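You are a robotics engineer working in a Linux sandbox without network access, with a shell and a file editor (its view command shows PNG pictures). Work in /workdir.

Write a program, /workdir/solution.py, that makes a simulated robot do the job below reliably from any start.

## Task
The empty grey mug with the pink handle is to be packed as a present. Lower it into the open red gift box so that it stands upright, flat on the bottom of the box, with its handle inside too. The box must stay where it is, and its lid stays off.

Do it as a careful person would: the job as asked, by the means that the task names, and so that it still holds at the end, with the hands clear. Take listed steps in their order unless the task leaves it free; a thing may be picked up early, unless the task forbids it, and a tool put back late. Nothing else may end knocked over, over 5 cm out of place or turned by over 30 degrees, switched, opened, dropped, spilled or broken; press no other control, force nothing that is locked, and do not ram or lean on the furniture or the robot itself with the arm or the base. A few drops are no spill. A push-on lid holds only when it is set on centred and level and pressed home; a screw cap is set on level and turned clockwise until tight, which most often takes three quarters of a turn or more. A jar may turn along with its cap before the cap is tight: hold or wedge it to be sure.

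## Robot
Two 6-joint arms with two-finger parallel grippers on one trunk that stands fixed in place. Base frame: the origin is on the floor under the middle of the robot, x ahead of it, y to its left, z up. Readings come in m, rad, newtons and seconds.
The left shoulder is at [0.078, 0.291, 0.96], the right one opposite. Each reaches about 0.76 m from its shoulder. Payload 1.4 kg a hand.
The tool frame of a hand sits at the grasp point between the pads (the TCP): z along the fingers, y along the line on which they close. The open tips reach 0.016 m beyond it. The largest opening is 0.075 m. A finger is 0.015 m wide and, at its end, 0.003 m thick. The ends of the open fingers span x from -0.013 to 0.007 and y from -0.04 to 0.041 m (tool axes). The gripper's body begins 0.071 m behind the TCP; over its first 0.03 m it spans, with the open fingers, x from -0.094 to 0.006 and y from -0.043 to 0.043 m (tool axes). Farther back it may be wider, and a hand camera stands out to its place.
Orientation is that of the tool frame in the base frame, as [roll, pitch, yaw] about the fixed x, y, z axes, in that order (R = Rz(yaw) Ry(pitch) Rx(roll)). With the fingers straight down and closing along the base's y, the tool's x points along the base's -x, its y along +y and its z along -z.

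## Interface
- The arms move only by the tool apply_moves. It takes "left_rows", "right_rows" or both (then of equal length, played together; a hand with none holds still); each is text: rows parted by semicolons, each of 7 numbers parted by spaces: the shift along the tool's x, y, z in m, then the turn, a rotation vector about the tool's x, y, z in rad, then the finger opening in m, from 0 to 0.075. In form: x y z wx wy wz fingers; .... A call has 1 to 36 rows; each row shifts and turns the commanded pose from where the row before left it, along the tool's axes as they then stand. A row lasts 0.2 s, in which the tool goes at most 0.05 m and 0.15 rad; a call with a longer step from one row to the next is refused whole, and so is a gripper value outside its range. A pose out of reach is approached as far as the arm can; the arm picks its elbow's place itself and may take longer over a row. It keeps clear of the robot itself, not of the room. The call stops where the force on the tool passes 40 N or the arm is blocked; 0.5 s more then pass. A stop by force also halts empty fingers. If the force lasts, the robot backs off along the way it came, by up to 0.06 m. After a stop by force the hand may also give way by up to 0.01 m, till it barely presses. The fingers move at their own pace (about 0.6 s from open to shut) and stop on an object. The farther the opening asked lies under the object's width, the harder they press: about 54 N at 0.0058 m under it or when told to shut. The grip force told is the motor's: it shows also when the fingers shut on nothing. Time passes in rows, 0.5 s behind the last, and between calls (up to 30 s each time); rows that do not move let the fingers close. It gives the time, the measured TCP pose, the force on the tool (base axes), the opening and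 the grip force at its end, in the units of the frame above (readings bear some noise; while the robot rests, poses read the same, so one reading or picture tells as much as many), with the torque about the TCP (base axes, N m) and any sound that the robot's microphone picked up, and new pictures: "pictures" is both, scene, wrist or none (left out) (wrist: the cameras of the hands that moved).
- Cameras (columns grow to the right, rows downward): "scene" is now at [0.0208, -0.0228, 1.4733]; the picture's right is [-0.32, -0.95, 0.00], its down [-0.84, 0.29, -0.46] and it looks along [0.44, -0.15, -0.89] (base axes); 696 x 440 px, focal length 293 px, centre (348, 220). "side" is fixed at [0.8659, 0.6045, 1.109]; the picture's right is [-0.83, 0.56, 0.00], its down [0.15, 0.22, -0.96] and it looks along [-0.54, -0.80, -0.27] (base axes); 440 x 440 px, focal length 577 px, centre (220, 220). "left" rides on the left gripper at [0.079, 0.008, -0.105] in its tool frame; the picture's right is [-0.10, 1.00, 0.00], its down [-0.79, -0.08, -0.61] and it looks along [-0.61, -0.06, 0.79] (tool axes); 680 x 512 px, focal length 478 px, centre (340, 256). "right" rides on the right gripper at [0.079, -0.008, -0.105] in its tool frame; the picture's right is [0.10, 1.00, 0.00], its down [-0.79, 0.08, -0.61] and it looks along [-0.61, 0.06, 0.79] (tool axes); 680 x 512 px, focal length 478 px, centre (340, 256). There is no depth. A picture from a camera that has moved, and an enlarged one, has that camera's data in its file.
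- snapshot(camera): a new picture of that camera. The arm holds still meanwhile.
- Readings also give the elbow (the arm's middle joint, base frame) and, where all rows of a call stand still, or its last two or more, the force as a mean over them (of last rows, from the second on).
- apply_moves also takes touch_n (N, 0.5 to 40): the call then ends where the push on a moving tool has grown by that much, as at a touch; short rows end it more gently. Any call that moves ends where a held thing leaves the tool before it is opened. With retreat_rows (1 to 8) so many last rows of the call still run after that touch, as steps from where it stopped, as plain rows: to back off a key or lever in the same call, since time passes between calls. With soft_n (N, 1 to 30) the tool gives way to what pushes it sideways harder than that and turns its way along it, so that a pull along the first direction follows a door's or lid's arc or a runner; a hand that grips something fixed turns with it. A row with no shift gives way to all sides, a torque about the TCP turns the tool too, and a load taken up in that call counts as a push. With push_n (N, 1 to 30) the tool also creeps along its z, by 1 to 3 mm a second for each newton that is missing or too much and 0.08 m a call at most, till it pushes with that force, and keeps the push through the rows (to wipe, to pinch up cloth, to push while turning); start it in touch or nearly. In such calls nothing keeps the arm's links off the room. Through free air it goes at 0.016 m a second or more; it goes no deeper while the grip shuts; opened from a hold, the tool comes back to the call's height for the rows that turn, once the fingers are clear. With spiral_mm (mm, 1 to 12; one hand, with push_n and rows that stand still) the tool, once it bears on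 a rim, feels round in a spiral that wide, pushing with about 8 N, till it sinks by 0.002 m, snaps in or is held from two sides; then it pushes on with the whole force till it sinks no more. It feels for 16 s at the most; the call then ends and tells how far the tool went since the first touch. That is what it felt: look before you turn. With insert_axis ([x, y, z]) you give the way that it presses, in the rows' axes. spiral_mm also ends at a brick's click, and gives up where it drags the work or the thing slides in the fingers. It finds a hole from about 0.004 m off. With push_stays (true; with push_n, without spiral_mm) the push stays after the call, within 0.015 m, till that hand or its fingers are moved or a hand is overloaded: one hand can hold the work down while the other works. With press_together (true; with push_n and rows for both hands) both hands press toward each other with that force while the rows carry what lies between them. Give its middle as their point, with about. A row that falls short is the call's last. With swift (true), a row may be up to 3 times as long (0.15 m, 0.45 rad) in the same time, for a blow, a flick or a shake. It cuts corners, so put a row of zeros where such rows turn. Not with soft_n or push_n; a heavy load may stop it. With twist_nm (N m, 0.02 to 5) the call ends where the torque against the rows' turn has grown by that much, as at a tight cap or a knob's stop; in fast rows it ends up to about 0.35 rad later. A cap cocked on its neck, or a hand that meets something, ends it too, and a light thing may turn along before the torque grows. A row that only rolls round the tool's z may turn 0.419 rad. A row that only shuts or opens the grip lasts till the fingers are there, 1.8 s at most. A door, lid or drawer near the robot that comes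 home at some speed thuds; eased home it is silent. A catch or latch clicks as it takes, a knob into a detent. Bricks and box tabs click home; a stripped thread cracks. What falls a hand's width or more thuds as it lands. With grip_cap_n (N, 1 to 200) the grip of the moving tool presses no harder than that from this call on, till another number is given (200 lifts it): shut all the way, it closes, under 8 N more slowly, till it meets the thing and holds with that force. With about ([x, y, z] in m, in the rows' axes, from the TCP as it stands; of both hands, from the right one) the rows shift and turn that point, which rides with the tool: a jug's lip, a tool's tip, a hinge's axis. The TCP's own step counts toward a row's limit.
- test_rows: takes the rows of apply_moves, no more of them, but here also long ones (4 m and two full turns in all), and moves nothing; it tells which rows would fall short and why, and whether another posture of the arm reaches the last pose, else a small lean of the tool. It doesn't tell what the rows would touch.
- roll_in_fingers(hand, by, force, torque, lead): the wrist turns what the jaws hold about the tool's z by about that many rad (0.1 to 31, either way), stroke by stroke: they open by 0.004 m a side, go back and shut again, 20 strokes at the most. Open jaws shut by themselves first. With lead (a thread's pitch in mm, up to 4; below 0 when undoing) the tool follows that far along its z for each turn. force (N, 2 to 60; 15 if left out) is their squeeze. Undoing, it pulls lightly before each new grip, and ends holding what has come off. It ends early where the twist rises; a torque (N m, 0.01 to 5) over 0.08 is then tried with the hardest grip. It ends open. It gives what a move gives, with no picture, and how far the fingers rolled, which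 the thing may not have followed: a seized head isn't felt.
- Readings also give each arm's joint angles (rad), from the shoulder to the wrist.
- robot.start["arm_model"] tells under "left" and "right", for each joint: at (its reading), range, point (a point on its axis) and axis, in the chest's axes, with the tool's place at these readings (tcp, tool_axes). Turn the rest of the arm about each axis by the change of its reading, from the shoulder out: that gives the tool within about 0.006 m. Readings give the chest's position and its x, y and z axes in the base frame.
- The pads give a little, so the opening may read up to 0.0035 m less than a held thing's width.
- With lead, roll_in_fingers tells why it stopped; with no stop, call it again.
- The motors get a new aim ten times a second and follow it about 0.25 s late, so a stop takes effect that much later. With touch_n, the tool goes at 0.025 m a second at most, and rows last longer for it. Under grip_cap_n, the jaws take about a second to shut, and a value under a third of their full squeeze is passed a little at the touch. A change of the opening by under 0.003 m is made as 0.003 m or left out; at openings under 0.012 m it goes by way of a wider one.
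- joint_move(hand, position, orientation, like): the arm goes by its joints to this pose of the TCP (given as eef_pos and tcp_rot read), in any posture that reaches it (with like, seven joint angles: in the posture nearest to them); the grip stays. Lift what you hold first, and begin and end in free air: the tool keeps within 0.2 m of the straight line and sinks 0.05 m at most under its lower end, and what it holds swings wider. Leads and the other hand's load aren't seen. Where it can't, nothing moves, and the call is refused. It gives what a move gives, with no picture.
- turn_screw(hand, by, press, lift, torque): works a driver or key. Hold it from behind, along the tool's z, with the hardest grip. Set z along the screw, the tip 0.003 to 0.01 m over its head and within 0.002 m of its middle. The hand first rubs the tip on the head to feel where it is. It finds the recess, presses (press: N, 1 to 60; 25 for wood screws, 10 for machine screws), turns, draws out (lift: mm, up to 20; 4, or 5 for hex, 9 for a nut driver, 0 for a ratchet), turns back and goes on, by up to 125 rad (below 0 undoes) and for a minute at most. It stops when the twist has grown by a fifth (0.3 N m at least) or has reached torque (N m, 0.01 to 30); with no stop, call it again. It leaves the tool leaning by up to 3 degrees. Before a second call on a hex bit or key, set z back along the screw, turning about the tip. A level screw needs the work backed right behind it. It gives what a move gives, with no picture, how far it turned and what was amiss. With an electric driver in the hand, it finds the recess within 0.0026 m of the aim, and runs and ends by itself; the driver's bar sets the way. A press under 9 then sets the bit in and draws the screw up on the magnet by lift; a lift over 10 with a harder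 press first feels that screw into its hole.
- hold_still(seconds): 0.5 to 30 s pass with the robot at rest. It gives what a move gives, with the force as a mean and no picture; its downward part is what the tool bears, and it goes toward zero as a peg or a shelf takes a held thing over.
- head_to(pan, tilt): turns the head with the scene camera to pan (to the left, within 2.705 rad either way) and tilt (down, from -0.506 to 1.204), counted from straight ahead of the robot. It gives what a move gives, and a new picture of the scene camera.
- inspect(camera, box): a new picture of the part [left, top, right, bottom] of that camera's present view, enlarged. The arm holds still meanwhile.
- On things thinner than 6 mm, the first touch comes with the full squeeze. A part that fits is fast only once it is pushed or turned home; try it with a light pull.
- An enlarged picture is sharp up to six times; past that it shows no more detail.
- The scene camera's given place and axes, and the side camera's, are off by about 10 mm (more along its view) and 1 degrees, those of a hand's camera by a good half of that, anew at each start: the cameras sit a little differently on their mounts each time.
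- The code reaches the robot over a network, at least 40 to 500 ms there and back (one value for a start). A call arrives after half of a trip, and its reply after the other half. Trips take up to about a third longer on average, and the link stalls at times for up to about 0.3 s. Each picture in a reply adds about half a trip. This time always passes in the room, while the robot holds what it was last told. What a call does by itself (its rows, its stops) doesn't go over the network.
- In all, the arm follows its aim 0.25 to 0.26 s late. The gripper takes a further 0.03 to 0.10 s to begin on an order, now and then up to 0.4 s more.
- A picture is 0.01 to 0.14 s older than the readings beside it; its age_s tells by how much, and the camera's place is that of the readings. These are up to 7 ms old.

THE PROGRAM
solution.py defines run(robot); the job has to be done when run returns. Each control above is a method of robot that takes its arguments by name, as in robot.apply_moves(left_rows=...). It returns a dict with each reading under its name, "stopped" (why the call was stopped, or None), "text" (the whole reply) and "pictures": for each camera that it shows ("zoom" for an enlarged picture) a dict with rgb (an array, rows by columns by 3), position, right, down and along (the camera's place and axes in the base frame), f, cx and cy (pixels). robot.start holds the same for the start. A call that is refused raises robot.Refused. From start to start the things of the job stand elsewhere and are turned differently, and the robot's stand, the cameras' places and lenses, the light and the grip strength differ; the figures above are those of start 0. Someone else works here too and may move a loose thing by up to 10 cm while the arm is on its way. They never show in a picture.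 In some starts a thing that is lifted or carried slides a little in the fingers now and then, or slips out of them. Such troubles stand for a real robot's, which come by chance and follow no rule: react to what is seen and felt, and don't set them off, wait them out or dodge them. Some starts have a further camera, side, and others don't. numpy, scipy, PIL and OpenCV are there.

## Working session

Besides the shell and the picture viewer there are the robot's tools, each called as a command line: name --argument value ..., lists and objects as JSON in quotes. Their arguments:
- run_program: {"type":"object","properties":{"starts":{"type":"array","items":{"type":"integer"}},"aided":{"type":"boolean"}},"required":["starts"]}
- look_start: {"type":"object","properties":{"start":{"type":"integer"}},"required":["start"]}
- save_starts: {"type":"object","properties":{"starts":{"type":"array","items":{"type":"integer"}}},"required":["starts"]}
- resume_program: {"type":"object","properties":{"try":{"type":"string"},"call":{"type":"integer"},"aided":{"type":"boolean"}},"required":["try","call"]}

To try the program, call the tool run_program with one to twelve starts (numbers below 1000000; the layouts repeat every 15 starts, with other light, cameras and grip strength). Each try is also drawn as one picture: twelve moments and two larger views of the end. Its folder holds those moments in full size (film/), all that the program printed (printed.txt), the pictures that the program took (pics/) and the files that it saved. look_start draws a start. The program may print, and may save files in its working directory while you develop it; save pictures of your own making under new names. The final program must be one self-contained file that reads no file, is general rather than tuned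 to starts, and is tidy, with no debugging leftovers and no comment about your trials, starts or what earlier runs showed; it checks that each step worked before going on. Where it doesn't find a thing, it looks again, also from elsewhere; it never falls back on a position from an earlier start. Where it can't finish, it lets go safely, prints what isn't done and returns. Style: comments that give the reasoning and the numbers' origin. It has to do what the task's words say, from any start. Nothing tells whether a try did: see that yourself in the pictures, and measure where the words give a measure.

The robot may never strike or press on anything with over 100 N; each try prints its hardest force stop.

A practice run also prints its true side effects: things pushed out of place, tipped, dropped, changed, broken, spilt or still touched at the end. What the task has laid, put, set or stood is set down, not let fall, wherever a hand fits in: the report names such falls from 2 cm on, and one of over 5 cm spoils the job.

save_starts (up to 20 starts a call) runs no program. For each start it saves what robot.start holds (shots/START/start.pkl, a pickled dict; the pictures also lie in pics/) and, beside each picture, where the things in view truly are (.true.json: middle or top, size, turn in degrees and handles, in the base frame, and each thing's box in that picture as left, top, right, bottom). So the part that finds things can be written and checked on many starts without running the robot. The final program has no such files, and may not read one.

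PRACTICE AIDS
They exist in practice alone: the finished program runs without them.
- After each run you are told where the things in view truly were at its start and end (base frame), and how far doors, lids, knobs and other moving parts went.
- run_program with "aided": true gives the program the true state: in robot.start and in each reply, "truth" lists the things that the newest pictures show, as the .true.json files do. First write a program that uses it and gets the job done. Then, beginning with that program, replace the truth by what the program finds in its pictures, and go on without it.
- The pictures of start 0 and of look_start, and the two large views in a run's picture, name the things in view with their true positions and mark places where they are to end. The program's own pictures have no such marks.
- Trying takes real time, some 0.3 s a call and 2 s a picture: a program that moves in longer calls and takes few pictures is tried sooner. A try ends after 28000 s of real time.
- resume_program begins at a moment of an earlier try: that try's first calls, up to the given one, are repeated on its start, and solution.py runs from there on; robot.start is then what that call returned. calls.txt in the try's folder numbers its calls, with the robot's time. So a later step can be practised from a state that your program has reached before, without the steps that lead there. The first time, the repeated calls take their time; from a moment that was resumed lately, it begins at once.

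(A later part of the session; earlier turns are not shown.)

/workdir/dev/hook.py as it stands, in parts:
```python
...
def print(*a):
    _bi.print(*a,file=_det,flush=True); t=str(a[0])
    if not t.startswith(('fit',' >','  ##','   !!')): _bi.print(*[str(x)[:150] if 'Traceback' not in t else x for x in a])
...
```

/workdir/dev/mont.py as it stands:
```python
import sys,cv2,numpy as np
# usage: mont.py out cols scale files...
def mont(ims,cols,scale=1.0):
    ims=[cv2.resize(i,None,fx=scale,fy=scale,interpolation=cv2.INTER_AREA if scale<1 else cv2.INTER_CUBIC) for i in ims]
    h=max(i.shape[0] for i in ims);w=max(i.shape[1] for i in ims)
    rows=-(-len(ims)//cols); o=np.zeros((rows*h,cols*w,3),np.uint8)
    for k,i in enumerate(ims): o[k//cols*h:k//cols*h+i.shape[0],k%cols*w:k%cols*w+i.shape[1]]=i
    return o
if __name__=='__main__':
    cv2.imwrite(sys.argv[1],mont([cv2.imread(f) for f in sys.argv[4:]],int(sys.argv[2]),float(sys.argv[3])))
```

```bash
cd /workdir && for s in 1 4 10 14; do echo == $s; grep -E '^fit.*(locate_hand|check_grip)' runs/009_start$s/detail.txt | cut -c1-170 | head -14; done; python3 dev/mont.py /tmp/a.png 3 0.8 runs/009_start4/fit017_l*.jpg runs/009_start4/fit018_l*.jpg runs/009_start4/fit019_l*.jpg runs/009_start1/fit007_l*.jpg runs/009_start1/fit008_l*.jpg runs/009_start1/fit009_l*.jpg  runs/009_start14/fit007_l*.jpg runs/009_start14/fit008_l*.jpg runs/009_start14/fit009_l*.jpg
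```

```text
== 1
fit007 c11 locate_hand | 0.97/136 | cam[-26.0, 4.0, 2.0] [1.8, 1.3, -1.2]
fit008 c13 locate_hand | 0.85/110 | cam[-2.0, -0.0, -1.0] [-0.1, -0.1, -0.3]
fit009 c16 locate_hand | 0.66/98 | cam[-0.0, 0.0, 0.0] [0.0, -0.0, 0.0]
fit014 c26 locate_hand | 1.00/114 | cam[1.0, 0.0, 4.0] [0.0, 0.0, 0.0]
fit015 c28 locate_hand | 0.93/109 | cam[-2.0, -1.0, 0.0] [-0.0, 0.0, -0.6]
fit016 c31 locate_hand | 0.71/62 | cam[-0.0, 1.0, 2.0] [-0.1, 1.5, 0.2]
fit021 c41 locate_hand | 0.99/117 | cam[2.0, 2.0, 0.0] [0.1, -0.1, 0.5]
fit022 c43 locate_hand | 0.91/107 | cam[-1.0, -2.0, -0.0] [-0.1, -0.0, -0.6]
fit023 c46 locate_hand | 0.76/59 | cam[0.0, 1.0, 0.0] [0.1, 0.0, 0.3]
fit024 c51 check_grip | 0.81/53 p[657.7, 101.7, 750.9] y-113 l1.3 d[7.7, -2.4, 0.6]
fit025 c54 check_grip | 0.84/56 p[656.8, 104.2, 773.4] y-113 l2.5 d[5.0, -0.4, 1.5]
fit030 c65 locate_hand | 0.97/121 | cam[1.0, 2.0, -1.0] [-0.0, 0.1, 0.4]
fit031 c67 locate_hand | 0.89/113 | cam[-1.0, -1.0, -0.0] [-0.1, -0.1, -0.5]
fit032 c70 locate_hand | 0.84/57 | cam[0.0, 0.0, 0.0] [0.1, -0.1, 0.1]
== 4
fit007 c11 locate_hand | 0.97/129 | cam[-2.0, 0.0, -1.0] [1.4, 0.9, -0.3]
fit008 c13 locate_hand | 0.95/108 | cam[-2.0, -4.0, -0.0] [-0.0, 0.1, -1.4]
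fit009 c16 locate_hand | 0.89/90 | cam[0.0, -0.0, 0.0] [-0.1, -0.0, -0.0]
fit010 c20 check_grip | 0.82/80 p[638.0, 65.1, 750.7] y-92 l0.9 d[4.5, -0.4, 0.5]
fit011 c23 check_grip | 0.77/81 p[634.6, 71.4, 770.9] y-92 l2.1 d[1.3, 1.6, -0.9]
fit012 c25 check_grip | 0.78/81 p[589.4, 24.2, 778.4] y-87 l0.8 d[-0.1, 0.0, -0.0]
fit017 c49 locate_hand | 0.94/115 | cam[-5.0, -4.0, 0.0] [0.0, 2.1, 0.4]
fit018 c51 locate_hand | 0.91/110 | cam[-2.0, 2.0, -0.0] [-0.0, 0.0, 0.9]
fit019 c55 locate_hand | 0.57/75 | cam[-0.0, 3.0, 1.0] [-0.3, 0.2, 1.0]
fit024 c64 locate_hand | 0.92/112 | cam[2.0, -2.0, 0.0] [0.0, 0.0, -0.7]
fit025 c66 locate_hand | 0.87/110 | cam[-2.0, 2.0, -0.0] [-0.0, -0.0, 0.9]
fit026 c69 locate_hand | 0.68/77 | cam[-1.0, 1.0, -0.0] [0.0, -0.5, 0.5]
fit031 c78 locate_hand | 0.93/112 | cam[2.0, -2.0, 1.0] [0.0, 0.1, -0.8]
fit032 c80 locate_hand | 0.89/110 | cam[-2.0, 2.0, -0.0] [-0.1, 0.0, 0.9]
== 10
fit007 c11 locate_hand | 1.00/116 | cam[1.0, -1.0, 1.0] [-0.6, 0.9, -0.2]
fit008 c13 locate_hand | 0.95/112 | cam[-2.0, -2.0, -0.0] [-0.1, 0.0, -0.8]
fit009 c16 locate_hand | 0.84/79 | cam[0.0, -0.0, 1.0] [0.5, 0.2, 0.0]
fit010 c19 check_grip | 0.81/73 p[678.6, 73.8, 752.1] y-49 l2.5 d[8.6, 0.1, 1.4]
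fit011 c22 check_grip | 0.82/72 p[675.3, 77.0, 772.1] y-49 l2.1 d[2.7, -0.5, -1.1]
fit012 c24 check_grip | 0.89/72 p[600.6, 48.8, 780.5] y-65 l0.6 d[-0.1, -0.1, -0.4]
fit017 c49 locate_hand | 1.00/124 | cam[3.0, 2.0, -0.0] [-0.4, -0.2, 0.9]
fit018 c51 locate_hand | 0.88/113 | cam[-1.0, 0.0, -0.0] [-0.1, 0.0, -0.2]
fit019 c54 locate_hand | 0.87/79 | cam[-0.0, 0.0, -0.0] [-0.2, 0.1, -0.0]
fit020 c57 check_grip | 0.84/75 p[606.5, 42.4, 750.6] y-53 l0.4 d[3.9, -2.5, -0.2]
fit021 c60 check_grip | 0.89/73 p[602.0, 47.2, 775.2] y-53 l1.2 d[0.6, 0.9, -0.7]
fit022 c62 check_grip | 0.84/73 p[609.5, 40.7, 795.8] y-73 l2.8 d[0.0, -0.1, 0.2]
fit027 c87 locate_hand | 0.95/114 | cam[2.0, -4.0, -5.0] [-0.6, 2.9, -1.1]
fit028 c89 locate_hand | 0.80/61 | cam[2.0, 7.0, -4.0] [2.2, 1.3, 0.5]
== 14
fit007 c11 locate_hand | 0.98/107 | cam[-16.0, -10.0, 2.0] [3.2, 1.0, -0.2]
fit008 c13 locate_hand | 0.94/88 | cam[-3.0, 1.0, 0.0] [0.2, -0.4, 0.6]
fit009 c17 locate_hand | 0.66/56 | cam[-0.0, 0.0, -2.0] [-0.2, 0.9, 0.2]
fit014 c27 locate_hand | 1.00/115 | cam[-9.0, 0.0, -4.0] [1.3, 2.2, -1.0]
fit015 c29 locate_hand | 0.63/62 | cam[11.0, -5.0, -4.0] [-1.0, -0.7, 0.3]
fit020 c39 locate_hand | 0.99/108 | cam[-0.0, -0.0, 0.0] [-0.0, 0.0, -0.1]
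fit021 c41 locate_hand | 0.69/64 | cam[1.0, -1.0, -3.0] [-1.6, -0.6, -0.2]
fit026 c51 locate_hand | 1.00/112 | cam[0.0, 0.0, -0.0] [0.0, -0.1, 0.1]
fit027 c53 locate_hand | 0.80/111 | cam[-2.0, -1.0, -0.0] [-0.1, 0.0, -0.6]
fit028 c56 locate_hand | 0.64/78 | cam[-1.0, 1.0, -1.0] [-0.2, -0.5, 0.0]
fit033 c66 locate_hand | 1.00/110 | cam[1.0, 2.0, 0.0] [0.1, 0.1, 0.6]
fit034 c68 locate_hand | 0.59/58 | cam[13.0, -6.0, -5.0] [-2.2, -0.8, 0.5]
fit039 c78 locate_hand | 0.97/109 | cam[-0.0, -1.0, 0.0] [-0.1, -0.1, -0.2]
fit040 c80 locate_hand | 0.60/62 | cam[7.0, -3.0, -4.0] [-1.7, -0.8, 0.2]
```

View /tmp/a.png

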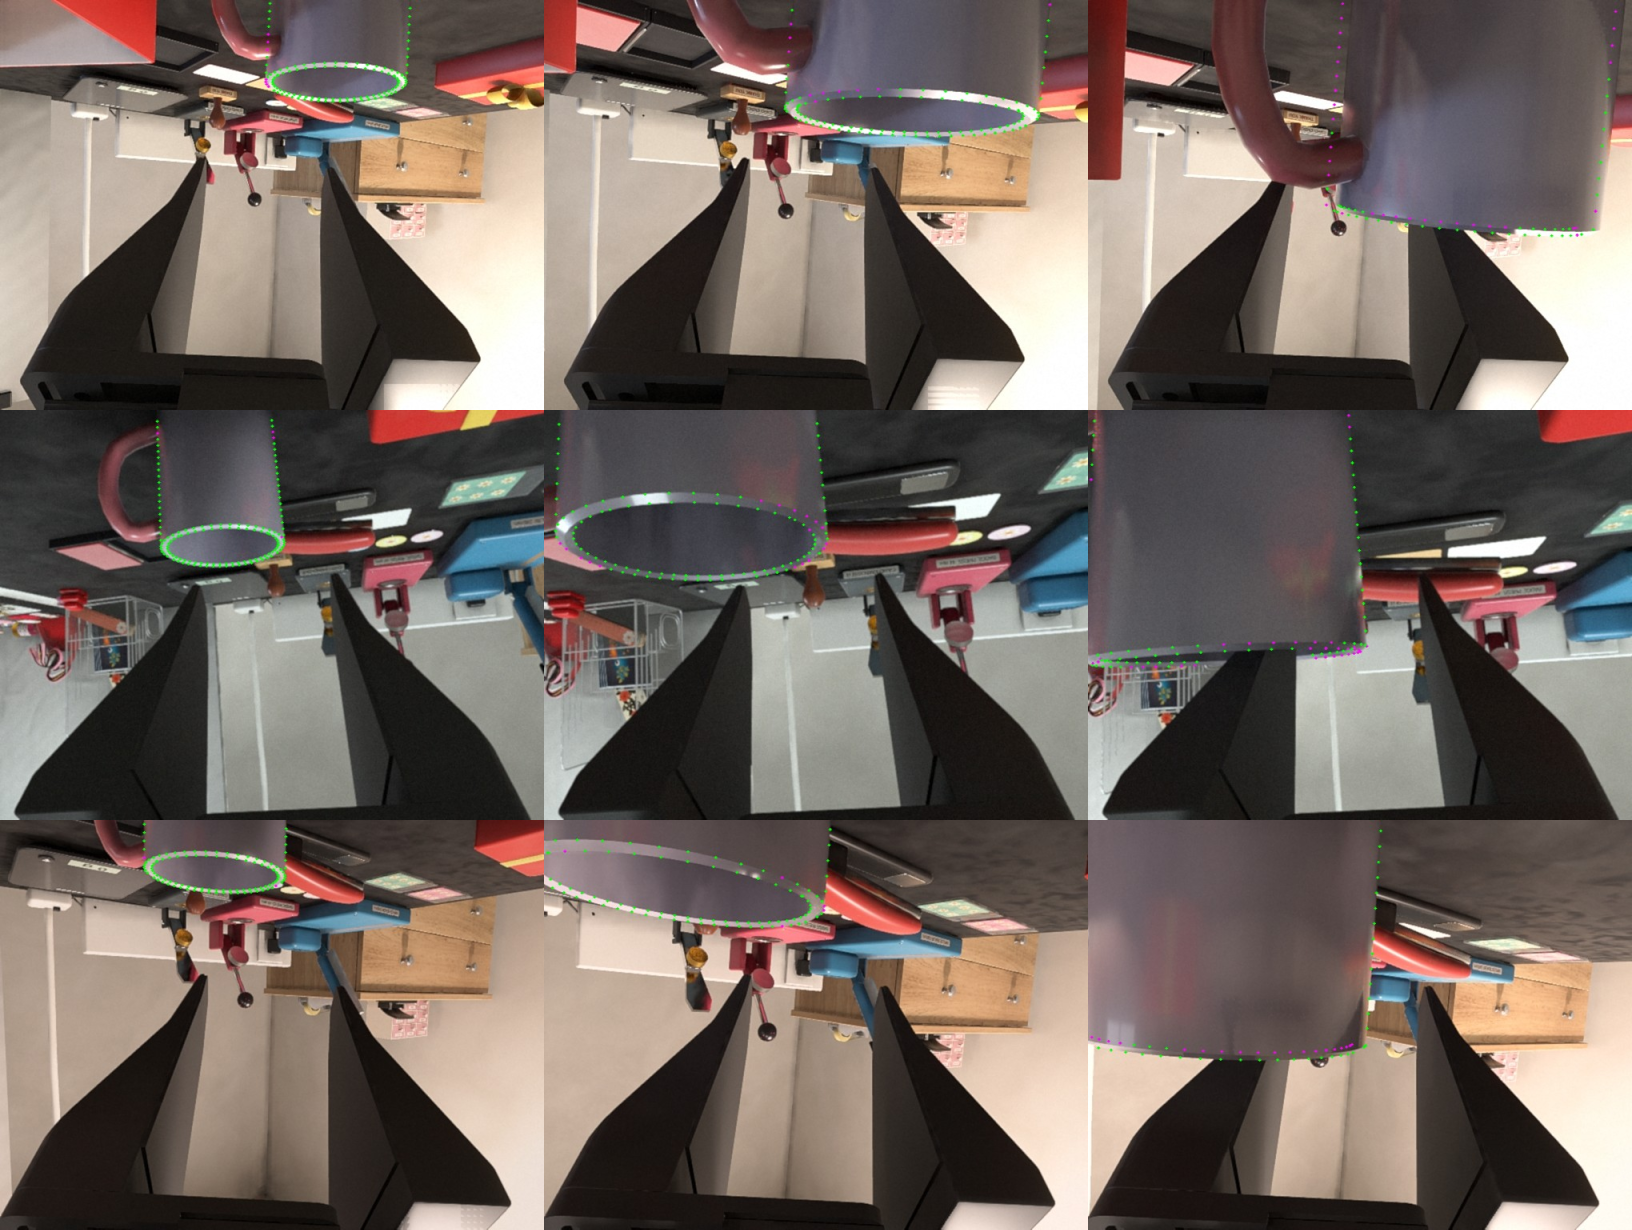

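```bash
cd /workdir && sed -n '/fit04[0-9]/,$p' runs/009_start1/detail.txt | cut -c1-250 | head -50; ls runs/009_start1/*watch*
```

```text
fit040 c102 locate_hand | 0.97/104 | cam[-24.0, -8.0, 5.0] [2.2, -1.4, 2.9]
fit041 c104 locate_hand | 1.00/96 | cam[-7.0, 1.0, -3.0] [0.0, -0.1, 1.5]
fit042 c108 locate_hand | 0.89/62 | cam[-1.0, 0.0, 1.0] [0.1, 0.4, 0.4]
fit043 c112 check_grip | 0.76/63 p[578.1, 50.1, 750.2] y-141 l1.1 d[1.4, 1.9, -0.3]
 > take c112 t146 mug [578.0, 50.0, 750.0] inbox [92.5, 130.3, 0.7] yaw -172 lean 1.1 w 9.2 Fz 1.7 spare 33 TRUE mug [589.0, 44.0] y-159 tilt 0 foot 0 box [592.0, -109.0] y-150 clear -110
 > lift c113 t148 mug [572.0, 46.0, 755.0] inbox [84.9, 129.9, 5.8] yaw -172 lean 1.1 w 9.2 Fz -5.7 spare 30 TRUE mug [583.0, 41.0] y-159 tilt 2 foot 0 box [592.0, -109.0] y-150 clear -111
fit044 c115 check_grip | 0.76/66 p[567.9, 43.4, 875.7] y-142 l1.6 d[-1.4, 0.6, -1.1]
fit045 c117 check_grip | 0.83/66 p[575.3, -104.1, 874.8] y166 l1.9 d[0.1, -0.0, -0.0]
 > carry c117 t154 mug [575.0, -104.0, 875.0] inbox [11.3, -1.0, 125.3] yaw 136 lean 1.9 w 9.2 Fz -3.3 spare 54 off [-0.1, 9.2, 3.1] TRUE mug [573.0, -119.0] y149 tilt 5 foot 119 box [592.0, -109.0] y-150 clear -10
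fit046 c119 post_watcher | 0.96/107 | cam[-14.0, -29.0, -4.0] [0.1, 0.6, 0.8]
fit047 c121 post_watcher | 0.95/107 | cam[-1.0, -3.0, 0.0] [-0.2, -0.0, -0.2]
fit048 c123 watch | 0.95/91 0.97/108 p[565.3, -109.1, 749.5] y30 l0.0 d[0.2, -0.0, 0.0] | 0.62/55 0.48/122 p[563.1, -122.8, 872.4] y171 l4.1 d[-12.1, -18.6, -2.7] | cam[1.0, 1.0, -0.0] [-0.1, -0.0, -0.2]
 > watch c123 t161 mug [563.0, -123.0, 872.0] inbox [-8.8, -10.7, 122.9] yaw 140 lean 4.1 w 9.2 Fz -3.0 spare 54 TRUE mug [573.0, -119.0] y149 tilt 5 foot 120 box [592.0, -109.0] y-150 clear -10
fit049 c126 check_grip | 0.82/60 p[579.2, -113.8, 870.2] y165 l0.6 d[2.8, -0.9, -2.4]
 > steer c126 t164 mug [579.0, -114.0, 870.0] inbox [9.6, -11.1, 120.8] yaw 135 lean 0.6 w 8.4 Fz -4.7 spare 22 off [3.4, -0.5, -1.4] TRUE mug [590.0, -113.0] y145 tilt 5 foot 115 box [592.0, -109.0] y-150 clear 2
fit050 c128 watch | 0.95/73 0.97/108 p[565.3, -109.0, 749.5] y30 l0.0 d[-0.0, 0.1, 0.0] | 0.07/15 0.50/117 p[576.1, -118.4, 868.9] y163 l1.1 d[-3.1, -4.6, -1.3] | cam[1.0, 0.0, 0.0] [0.0, 0.0, -0.2]
  ## watch trouble: I can't see the mug where it should be
Starting over: I can't see the mug where it should be.
fit051 c131 check_grip | 0.80/59 p[577.2, -114.3, 874.5] y165 l1.0 d[-0.6, -0.0, -0.0]
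fit052 c133 check_grip | 0.73/60 p[579.3, -113.5, 883.1] y165 l0.8 d[0.2, 0.0, 0.0]
fit053 c135 check_grip | 0.61/56 p[569.4, 36.7, 856.8] y-144 l3.6 d[0.2, 3.2, 0.1]
 > carry c135 t176 mug [569.0, 34.0, 857.0] inbox [75.7, 121.0, 107.2] yaw -174 lean 4.3 w 8.4 Fz -4.3 spare 1 off [-7.6, -14.7, -24.2] TRUE mug [587.0, 61.0] y-164 tilt 6 foot 131 box [592.0, -109.0] y-150 clear -124
fit054 c146 check_grip | 0.74/62 p[576.4, 48.9, 770.0] y-141 l0.9 d[0.3, 0.6, 0.3]
 > steer c146 t188 mug [576.0, 49.0, 770.0] inbox [89.7, 130.5, 20.5] yaw -172 lean 0.9 w 8.4 Fz -1.3 spare 32 off [-0.3, 0.6, -0.5] TRUE mug [580.0, 64.0] y-161 tilt 6 foot 15 box [592.0, -109.0] y-150 clear -131
 > let_go c154 t197 mug [576.0, 46.0, 789.0] inbox [87.4, 128.0, 39.5] yaw -172 lean 1.3 w 19.2 Fz -2.4 spare 20 TRUE mug [589.0, 69.0] y-155 tilt 0 foot 0 box [592.0, -109.0] y-150 clear -133
fit055 c159 find_box | 1.00/124 p[570.3, -98.3, 764.3] y30 l0.6 d[5.0, 10.8, 14.8]
fit056 c159 find_mug | 0.19/127 p[570.9, -77.4, 782.9] y30 l1.3 d[0.7, 21.0, 14.6] | 1.00/117
fit057 c160 find_mug | 0.93/148 p[583.8, 86.7, 768.6] y-0 l1.4 d[-21.2, 1.7, 18.6] | 1.00/46
fit058 c160 survey | 1.00/170 p[563.2, -107.6, 749.6] y31 l0.0 d[-7.1, -9.3, -0.4] | 0.86/297 p[576.7, 76.8, 750.4] y-136 l0.0 d[-7.1, -9.9, 0.4] | cam[1.0, 1.0, -10.0] [-0.9, 0.6, 0.1]
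 > survey packed False ('mug', [0.589, 0.069, 0.8], -155.0, 0, 0.75)
 > plan cost 14.9 left side 1 tilt 56 swing -24 handle -88 play 8.7
 > staging cost 11.8 left tilt 36 to [561.7, 76.8, 750.4] -116
fit059 c164 locate_hand | 0.96/134 | cam[-18.0, 19.0, -1.0] [0.5, -0.3, 1.3]
fit060 c166 locate_hand | 0.94/109 | cam[0.0, 2.0, -2.0] [-0.3, -0.1, 0.5]
fit061 c169 locate_hand | 0.88/104 | cam[-0.0, 0.0, 0.0] [-0.1, 0.1, 0.1]
fit062 c173 check_grip | 0.77/86 p[581.0, 74.4, 752.1] y-136 l1.9 d[4.3, -2.4, 1.7]
 > take c173 t223 mug [581.0, 74.0, 752.0] inbox [107.9, 147.7, 2.4] yaw -166 lean 1.9 w 7.0 Fz -0.1 spare 40 TRUE mug [592.0, 67.0] y-152 tilt 1 foot 0 box [592.0, -109.0] y-150 clear -131
 > lift c174 t225 mug [583.0, 77.0, 774.0] inbox [111.3, 148.8, 23.9] yaw -166 lean 2.3 w 6.5 Fz -3.5 spare 35 TRUE mug [600.0, 63.0] y-138 tilt 2 foot 5 box [592.0, -109.0] y-150 clear -128
fit063 c175 check_grip | 0.60/85 p[598.8, 75.9, 777.4] y-135 l5.6 d[15.4, -1.2, 3.9]
fit064 c177 check_grip | 0.88/98 p[561.9, 78.6, 755.8] y-117 l2.2 d[2.2, 0.4, -15.0]
 > carry c177 t227 mug [562.0, 79.0, 756.0] inbox [93.5, 161.0, 6.1] yaw -147 lean 2.2 w 5.7 Fz -3.3 spare 56 off [0.2, 1.8, -19.6] TRUE mug [581.0, 72.0] y-123 tilt 3 foot -1 box [592.0, -109.0] y-150 clear -150
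 > let_go c183 t234 mug [563.0, 74.0, 801.0] inbox [91.6, 156.3, 51.0] yaw -147 lean 0.6 w 18.9 Fz -2.4 spare 52 TRUE mug [579.0, 71.0] y-122 tilt 0 foot 0 box [592.0, -109.0] y-150 clear -151
fit065 c188 find_box | 1.00/124 p[570.2, -98.3, 764.3] y30 l0.6 d[7.0, 9.3, 14.7]
fit066 c188 find_mug | 0.15/125 p[567.1, -75.5, 785.6] y30 l1.1 d[-3.1, 22.7, 17.3] | 1.00/117
fit067 c189 find_mug | 0.93/148 p[565.2, 95.8, 770.8] y-0 l1.1 d[-24.8, -4.2, 20.8] | 1.00/37
fit068 c189 survey | 1.00/161 p[562.9, -106.7, 749.6] y31 l0.0 d[-7.3, -8.4, -0.4] | 0.89/289 p[560.2, 87.3, 750.4] y-102 l0.0 d[-5.0, -8.5, 0.4] | cam[0.0, 1.0, -10.0] [-0.8, 0.6, 0.1]
 > survey packed False ('mug', [0.579, 0.071, 0.8], -122.0, 0, 0.75)
Not done: the mug is not packed (I can't see the mug where it should be).
calls 189 cpu 32
runs/009_start1/fit046_post_watcher.jpg
runs/009_start1/fit047_post_watcher.jpg
runs/009_start1/fit048_watch.jpg
runs/009_start1/fit050_watch.jpg
```

```bash
cd /workdir && python3 dev/mont.py /tmp/a.png 1 1.2 runs/009_start1/fit048_watch.jpg runs/009_start1/fit050_watch.jpg; python3 dev/mont.py /tmp/b.png 3 0.8 runs/009_start1/fit04[0-5]_*.jpg runs/009_start1/fit049*.jpg runs/009_start1/fit06[234]*.jpg
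```

```text
(no output)
```

View /tmp/a.png

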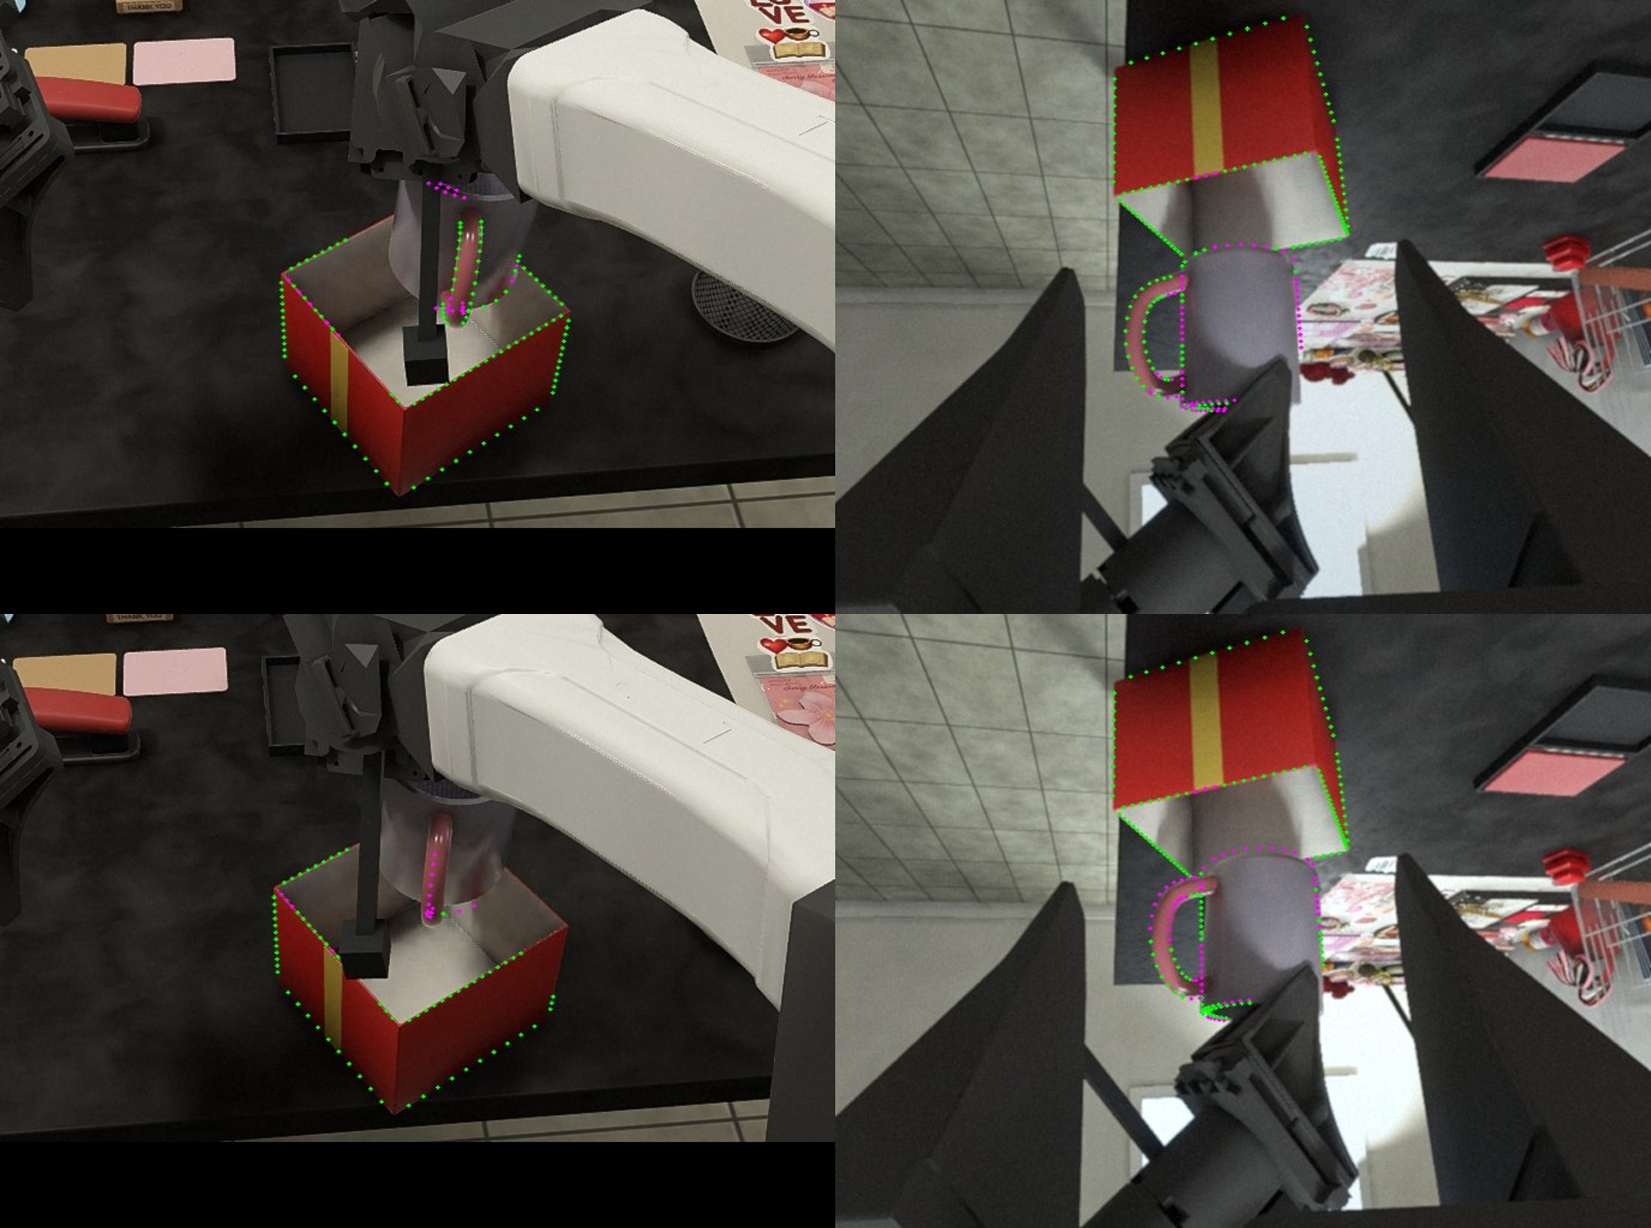

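View /tmp/b.png

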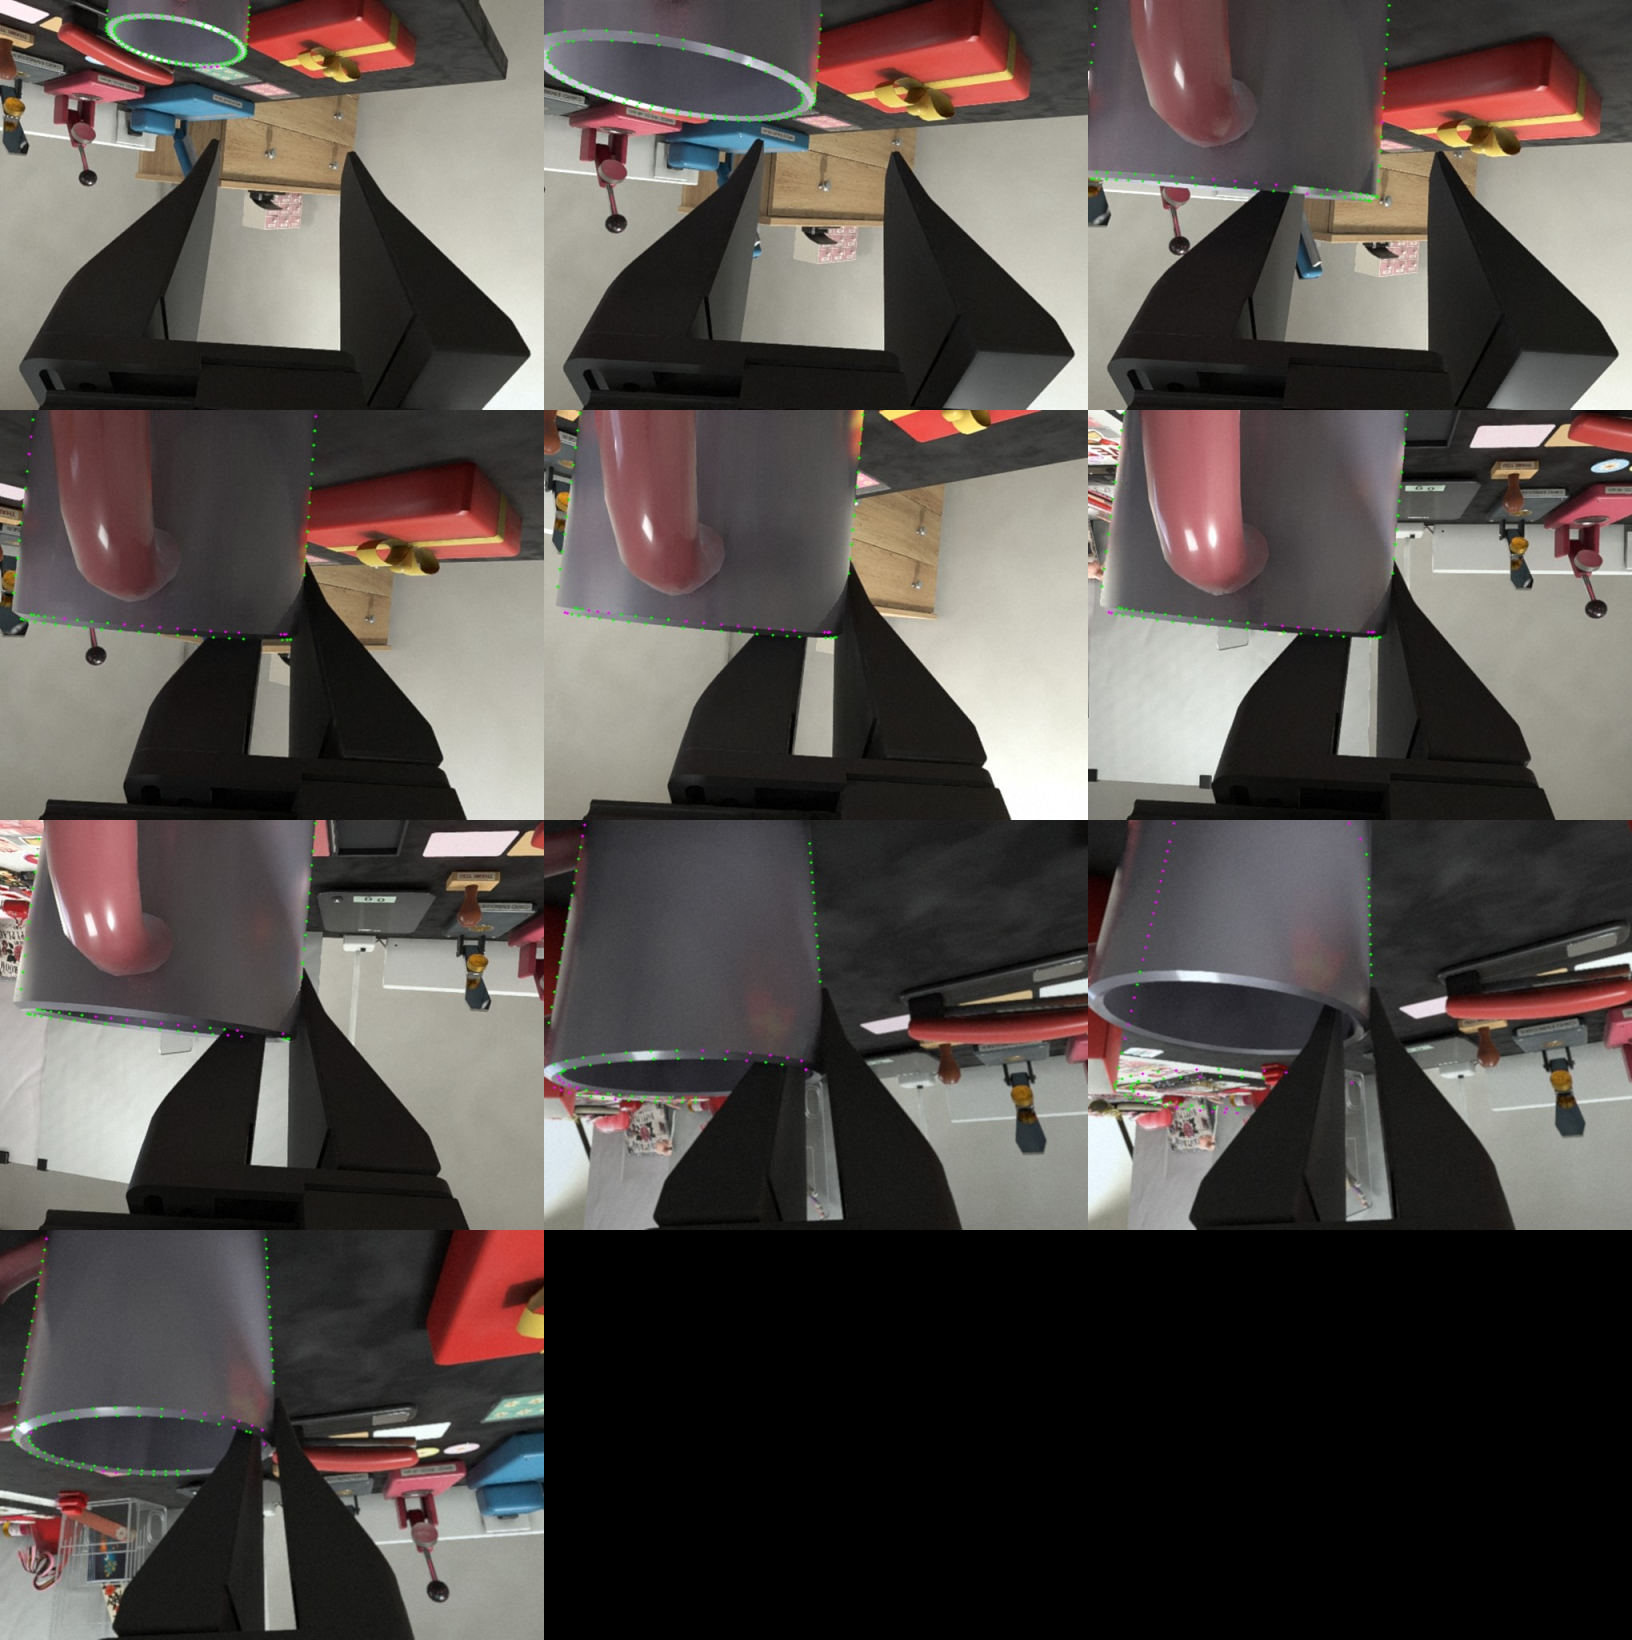

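```bash
cd /workdir && cat > dev/sl.py <<'EOF'
import pickle,glob,sys,numpy as np
for d in sorted(glob.glob('runs/%s*_start*'%sys.argv[1])):
    try: st,log=pickle.load(open(d+'/log.pkl','rb'))
    except Exception: continue
    out=[];last={}
    for i,(n,k,r) in enumerate(log):
        if n!='apply_moves': continue
        for h in('left','right'):
            if h+'_rows' in k:
                w=r[h+'_grip_width']*1e3; shut=float(k[h+'_rows'].split()[-1])==0
                if shut:
                    if h not in last: out.append('\n    c%d t%.0f GRIP %s w%.1f F%.0f'%(i+1,r['clock'],h[0],w,r[h+'_finger_force'])); z0=r[h+'_eef_pos'][2]; t0=r['clock']
                    elif abs(w-last[h])>0.35: out.append('[+%.0fs z%+.0f w%.1f]'%(r['clock']-t0,(r[h+'_eef_pos'][2]-z0)*1e3,w))
                    last[h]=w
                elif h in last: out.append('open +%.0fs'%(r['clock']-t0)); last.pop(h)
    print(d,*out)
EOF
python3 dev/sl.py 00[4-9]
```

```text
runs/005_start6 
    c16 t15 GRIP l w8.6 F58 [+4s z+76 w7.8] open +25s 
    c55 t57 GRIP l w10.8 F58 [+2s z+4 w10.3] open +24s
runs/006_start6 
    c16 t15 GRIP l w8.6 F58 open +32s
runs/007_start0 
    c18 t24 GRIP l w8.7 F54 open +57s
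runs/007_start2 
    c16 t23 GRIP r w7.7 F54 [+5s z+110 w0.0]
runs/007_start3
runs/007_start5
runs/008_start1 
    c36 t47 GRIP l w9.2 F57 [+4s z+111 w0.0] open +5s 
    c56 t74 GRIP l w8.6 F57 [+2s z+4 w8.1] open +42s
runs/008_start2 
    c16 t26 GRIP r w8.0 F54 open +58s
runs/008_start3 
    c16 t23 GRIP r w7.2 F53 open +29s 
    c57 t80 GRIP r w7.2 F53 open +29s 
    c96 t134 GRIP r w7.8 F53 open +28s 
    c134 t187 GRIP r w8.1 F53 open +29s 
    c172 t241 GRIP r w7.8 F53 open +28s 
    c210 t294 GRIP r w7.2 F53
runs/008_start4
runs/008_start5 
    c17 t23 GRIP r w10.7 F51 [+2s z+7 w7.8] [+4s z+99 w0.0] open +5s 
    c35 t51 GRIP r w11.3 F51 [+2s z+7 w8.4] open +47s
runs/008_start6 
    c22 t26 GRIP l w6.7 F58 [+5s z+24 w4.6] open +22s 
    c63 t79 GRIP r w7.6 F58 [+2s z+11 w6.7] open +25s 
    c105 t133 GRIP r w5.9 F58 open +26s 
    c149 t189 GRIP r w6.5 F57 [+4s z+110 w5.4] open +34s 
    c197 t247 GRIP l w5.9 F58 open +18s
runs/009_start1 
    c50 t70 GRIP l w8.4 F57 [+6s z+53 w0.0] open +6s 
    c74 t101 GRIP l w9.2 F57 [+2s z+15 w8.6] [+6s z+24 w7.8] [+13s z+12 w7.3] open +19s 
    c111 t146 GRIP r w9.2 F57 [+17s z+140 w8.4] open +50s 
    c172 t223 GRIP l w7.0 F57 [+2s z+22 w6.5] [+4s z+17 w5.7] open +10s
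runs/009_start10 
    c18 t27 GRIP l w8.5 F61 [+2s z+6 w7.8] open +21s 
    c56 t76 GRIP l w8.5 F60 [+2s z+5 w8.1] open +21s
runs/009_start14
runs/009_start3 
    c17 t24 GRIP r w7.0 F53 open +90s 
    c110 t141 GRIP r w7.0 F53 open +92s 
    c208 t259 GRIP r w8.4 F53 open +54s
runs/009_start4 
    c19 t29 GRIP l w8.4 F51 open +24s
runs/009_start6 
    c17 t22 GRIP l w6.5 F58 [+8s z+53 w0.0] open +10s 
    c43 t55 GRIP r w8.6 F58 [+8s z+125 w7.3] open +41s
```

```bash
cd /workdir && grep -E 'check_grip|^ > (take|lift|carry|steer|watch|let_go)' runs/009_start6/detail.txt | cut -c1-215; echo; grep -E 'check_grip' runs/009_start1/detail.txt | cut -c1-120
```

```text
fit010 c18 check_grip | 0.85/95 p[618.5, 122.9, 750.6] y-70 l0.3 d[2.6, -2.2, 0.4]
 > take c18 t22 mug [618.0, 123.0, 751.0] inbox [293.9, 32.1, 0.8] yaw -144 lean 0.3 w 6.5 Fz 0.8 spare 56 TRUE mug [636.0, 111.0] y-87 tilt 0 foot 0 box [581.0, -166.0] y164 clear -278
 > lift c19 t24 mug [615.0, 125.0, 763.0] inbox [295.5, 35.9, 13.3] yaw -144 lean 1.0 w 6.5 Fz -4.8 spare 50 TRUE mug [633.0, 113.0] y-87 tilt 1 foot 9 box [581.0, -166.0] y164 clear -279
fit011 c21 check_grip | 0.89/93 p[612.6, 127.5, 768.2] y-71 l1.5 d[-0.5, -0.1, 0.1]
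fit012 c23 check_grip | 0.83/93 p[613.3, 126.4, 775.2] y-71 l1.5 d[-0.1, -0.0, -0.0]
fit020 c44 check_grip | 0.84/67 p[547.3, 36.4, 751.0] y-108 l0.6 d[3.5, 2.1, 0.7]
 > take c44 t55 mug [547.0, 36.0, 751.0] inbox [191.8, 75.3, 1.4] yaw 179 lean 0.6 w 8.6 Fz 0.6 spare 80 TRUE mug [550.0, 27.0] y-132 tilt 1 foot 0 box [581.0, -166.0] y164 clear -173
 > lift c45 t57 mug [548.0, 34.0, 762.0] inbox [189.8, 74.3, 12.5] yaw 178 lean 0.2 w 8.6 Fz -4.8 spare 75 TRUE mug [550.0, 26.0] y-132 tilt 0 foot 8 box [581.0, -166.0] y164 clear -172
fit021 c47 check_grip | 0.90/67 p[545.6, 32.0, 870.7] y-108 l0.5 d[0.3, -0.6, -0.3]
fit022 c49 check_grip | 0.72/87 p[582.5, -155.6, 876.6] y-151 l3.8 d[7.0, 0.9, -0.0]
 > carry c49 t63 mug [583.0, -156.0, 877.0] inbox [17.4, -12.5, 126.9] yaw 135 lean 3.8 w 7.3 Fz -2.7 spare 96 off [6.2, 7.4, 4.7] TRUE mug [581.0, -158.0] y-178 tilt 3 foot 119 box [581.0, -166.0] y164 clear 6
 > watch c55 t70 mug [587.0, -160.0, 872.0] inbox [13.8, -18.0, 122.7] yaw 128 lean 3.1 w 7.3 Fz -2.2 spare 97 TRUE mug [581.0, -158.0] y-178 tilt 3 foot 119 box [581.0, -166.0] y164 clear 6
fit026 c60 check_grip | 0.78/87 p[577.4, -163.6, 874.1] y-152 l0.2 d[0.2, 0.0, 0.0]
 > steer c60 t74 mug [577.0, -164.0, 874.0] inbox [8.0, -9.8, 124.4] yaw 134 lean 0.2 w 7.3 Fz -3.4 spare 89 off [1.1, -0.2, 2.2] TRUE mug [574.0, -163.0] y-172 tilt 1 foot 125 box [581.0, -166.0] y164 clear 12
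 > watch c62 t74 mug [578.0, -162.0, 876.0] inbox [10.1, -9.6, 126.2] yaw 134 lean 0.8 w 7.3 Fz -3.4 spare 89 TRUE mug [574.0, -163.0] y-172 tilt 1 foot 125 box [581.0, -166.0] y164 clear 12
fit028 c65 check_grip | 0.78/87 p[575.2, -163.2, 853.1] y-152 l0.3 d[0.0, -0.0, 0.0]
 > steer c65 t77 mug [575.0, -163.0, 853.0] inbox [7.9, -7.5, 103.4] yaw 134 lean 0.3 w 7.3 Fz -0.1 spare 98 off [-1.1, 0.3, -0.8] TRUE mug [572.0, -164.0] y-172 tilt 1 foot 103 box [581.0, -166.0] y164 clear 12
 > watch c67 t77 mug [575.0, -164.0, 853.0] inbox [7.5, -7.7, 103.6] yaw 134 lean 0.3 w 7.3 Fz -0.1 spare 98 TRUE mug [572.0, -164.0] y-172 tilt 1 foot 103 box [581.0, -166.0] y164 clear 12
fit030 c72 check_grip | 0.82/87 p[586.2, -157.7, 812.6] y-152 l0.2 d[9.8, 6.0, -1.1]
 > steer c72 t81 mug [586.0, -158.0, 813.0] inbox [16.3, -16.5, 62.9] yaw 134 lean 0.2 w 7.0 Fz -1.3 spare 114 off [9.9, 5.8, -1.1] TRUE mug [573.0, -165.0] y-172 tilt 0 foot 64 box [581.0, -166.0] y164 clear 13
 > watch c74 t81 mug [576.0, -164.0, 815.0] inbox [7.1, -9.5, 65.4] yaw 134 lean 0.0 w 7.0 Fz -1.3 spare 114 TRUE mug [573.0, -165.0] y-172 tilt 0 foot 64 box [581.0, -166.0] y164 clear 13
fit032 c79 check_grip | 0.82/84 p[566.7, -165.8, 775.9] y-152 l0.3 d[-9.8, -6.0, 1.1]
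 > steer c79 t86 mug [567.0, -166.0, 776.0] inbox [3.1, -0.8, 26.2] yaw 134 lean 0.3 w 7.0 Fz 0.5 spare 126 off [-9.8, -5.7, 0.2] TRUE mug [573.0, -160.0] y-172 tilt 0 foot 24 box [581.0, -166.0] y164 clear 9
 > watch c81 t86 mug [575.0, -160.0, 775.0] inbox [11.0, -7.1, 25.4] yaw 134 lean 0.5 w 7.0 Fz 0.5 spare 126 TRUE mug [573.0, -160.0] y-172 tilt 0 foot 24 box [581.0, -166.0] y164 clear 9
 > let_go c91 t97 mug [572.0, -162.0, 789.0] inbox [8.6, -4.6, 39.2] yaw 134 lean 2.0 w 19.2 Fz -2.2 spare 117 TRUE mug [578.0, -157.0] y-177 tilt 0 foot 4 box [581.0, -166.0] y164 clear 7

fit024 c51 check_grip | 0.81/53 p[657.7, 101.7, 750.9] y-113 l1.3 d[7.7, -2.4, 0.6]
fit025 c54 check_grip | 0.84/56 p[656.8, 104.2, 773.4] y-113 l2.5 d[5.0, -0.4, 1.5]
fit033 c75 check_grip | 0.81/58 p[649.9, 117.0, 752.0] y-116 l1.8 d[2.5, 1.1, 1.5]
fit034 c78 check_grip | 0.82/60 p[648.4, 120.5, 775.2] y-116 l2.4 d[0.5, 1.6, -1.1]
fit035 c80 check_grip | 0.83/63 p[583.5, 72.5, 774.3] y-153 l3.2 d[4.1, -3.9, -1.1]
fit043 c112 check_grip | 0.76/63 p[578.1, 50.1, 750.2] y-141 l1.1 d[1.4, 1.9, -0.3]
fit044 c115 check_grip | 0.76/66 p[567.9, 43.4, 875.7] y-142 l1.6 d[-1.4, 0.6, -1.1]
fit045 c117 check_grip | 0.83/66 p[575.3, -104.1, 874.8] y166 l1.9 d[0.1, -0.0, -0.0]
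fit049 c126 check_grip | 0.82/60 p[579.2, -113.8, 870.2] y165 l0.6 d[2.8, -0.9, -2.4]
fit051 c131 check_grip | 0.80/59 p[577.2, -114.3, 874.5] y165 l1.0 d[-0.6, -0.0, -0.0]
fit052 c133 check_grip | 0.73/60 p[579.3, -113.5, 883.1] y165 l0.8 d[0.2, 0.0, 0.0]
fit053 c135 check_grip | 0.61/56 p[569.4, 36.7, 856.8] y-144 l3.6 d[0.2, 3.2, 0.1]
fit054 c146 check_grip | 0.74/62 p[576.4, 48.9, 770.0] y-141 l0.9 d[0.3, 0.6, 0.3]
fit062 c173 check_grip | 0.77/86 p[581.0, 74.4, 752.1] y-136 l1.9 d[4.3, -2.4, 1.7]
fit063 c175 check_grip | 0.60/85 p[598.8, 75.9, 777.4] y-135 l5.6 d[15.4, -1.2, 3.9]
fit064 c177 check_grip | 0.88/98 p[561.9, 78.6, 755.8] y-117 l2.2 d[2.2, 0.4, -15.0]
```

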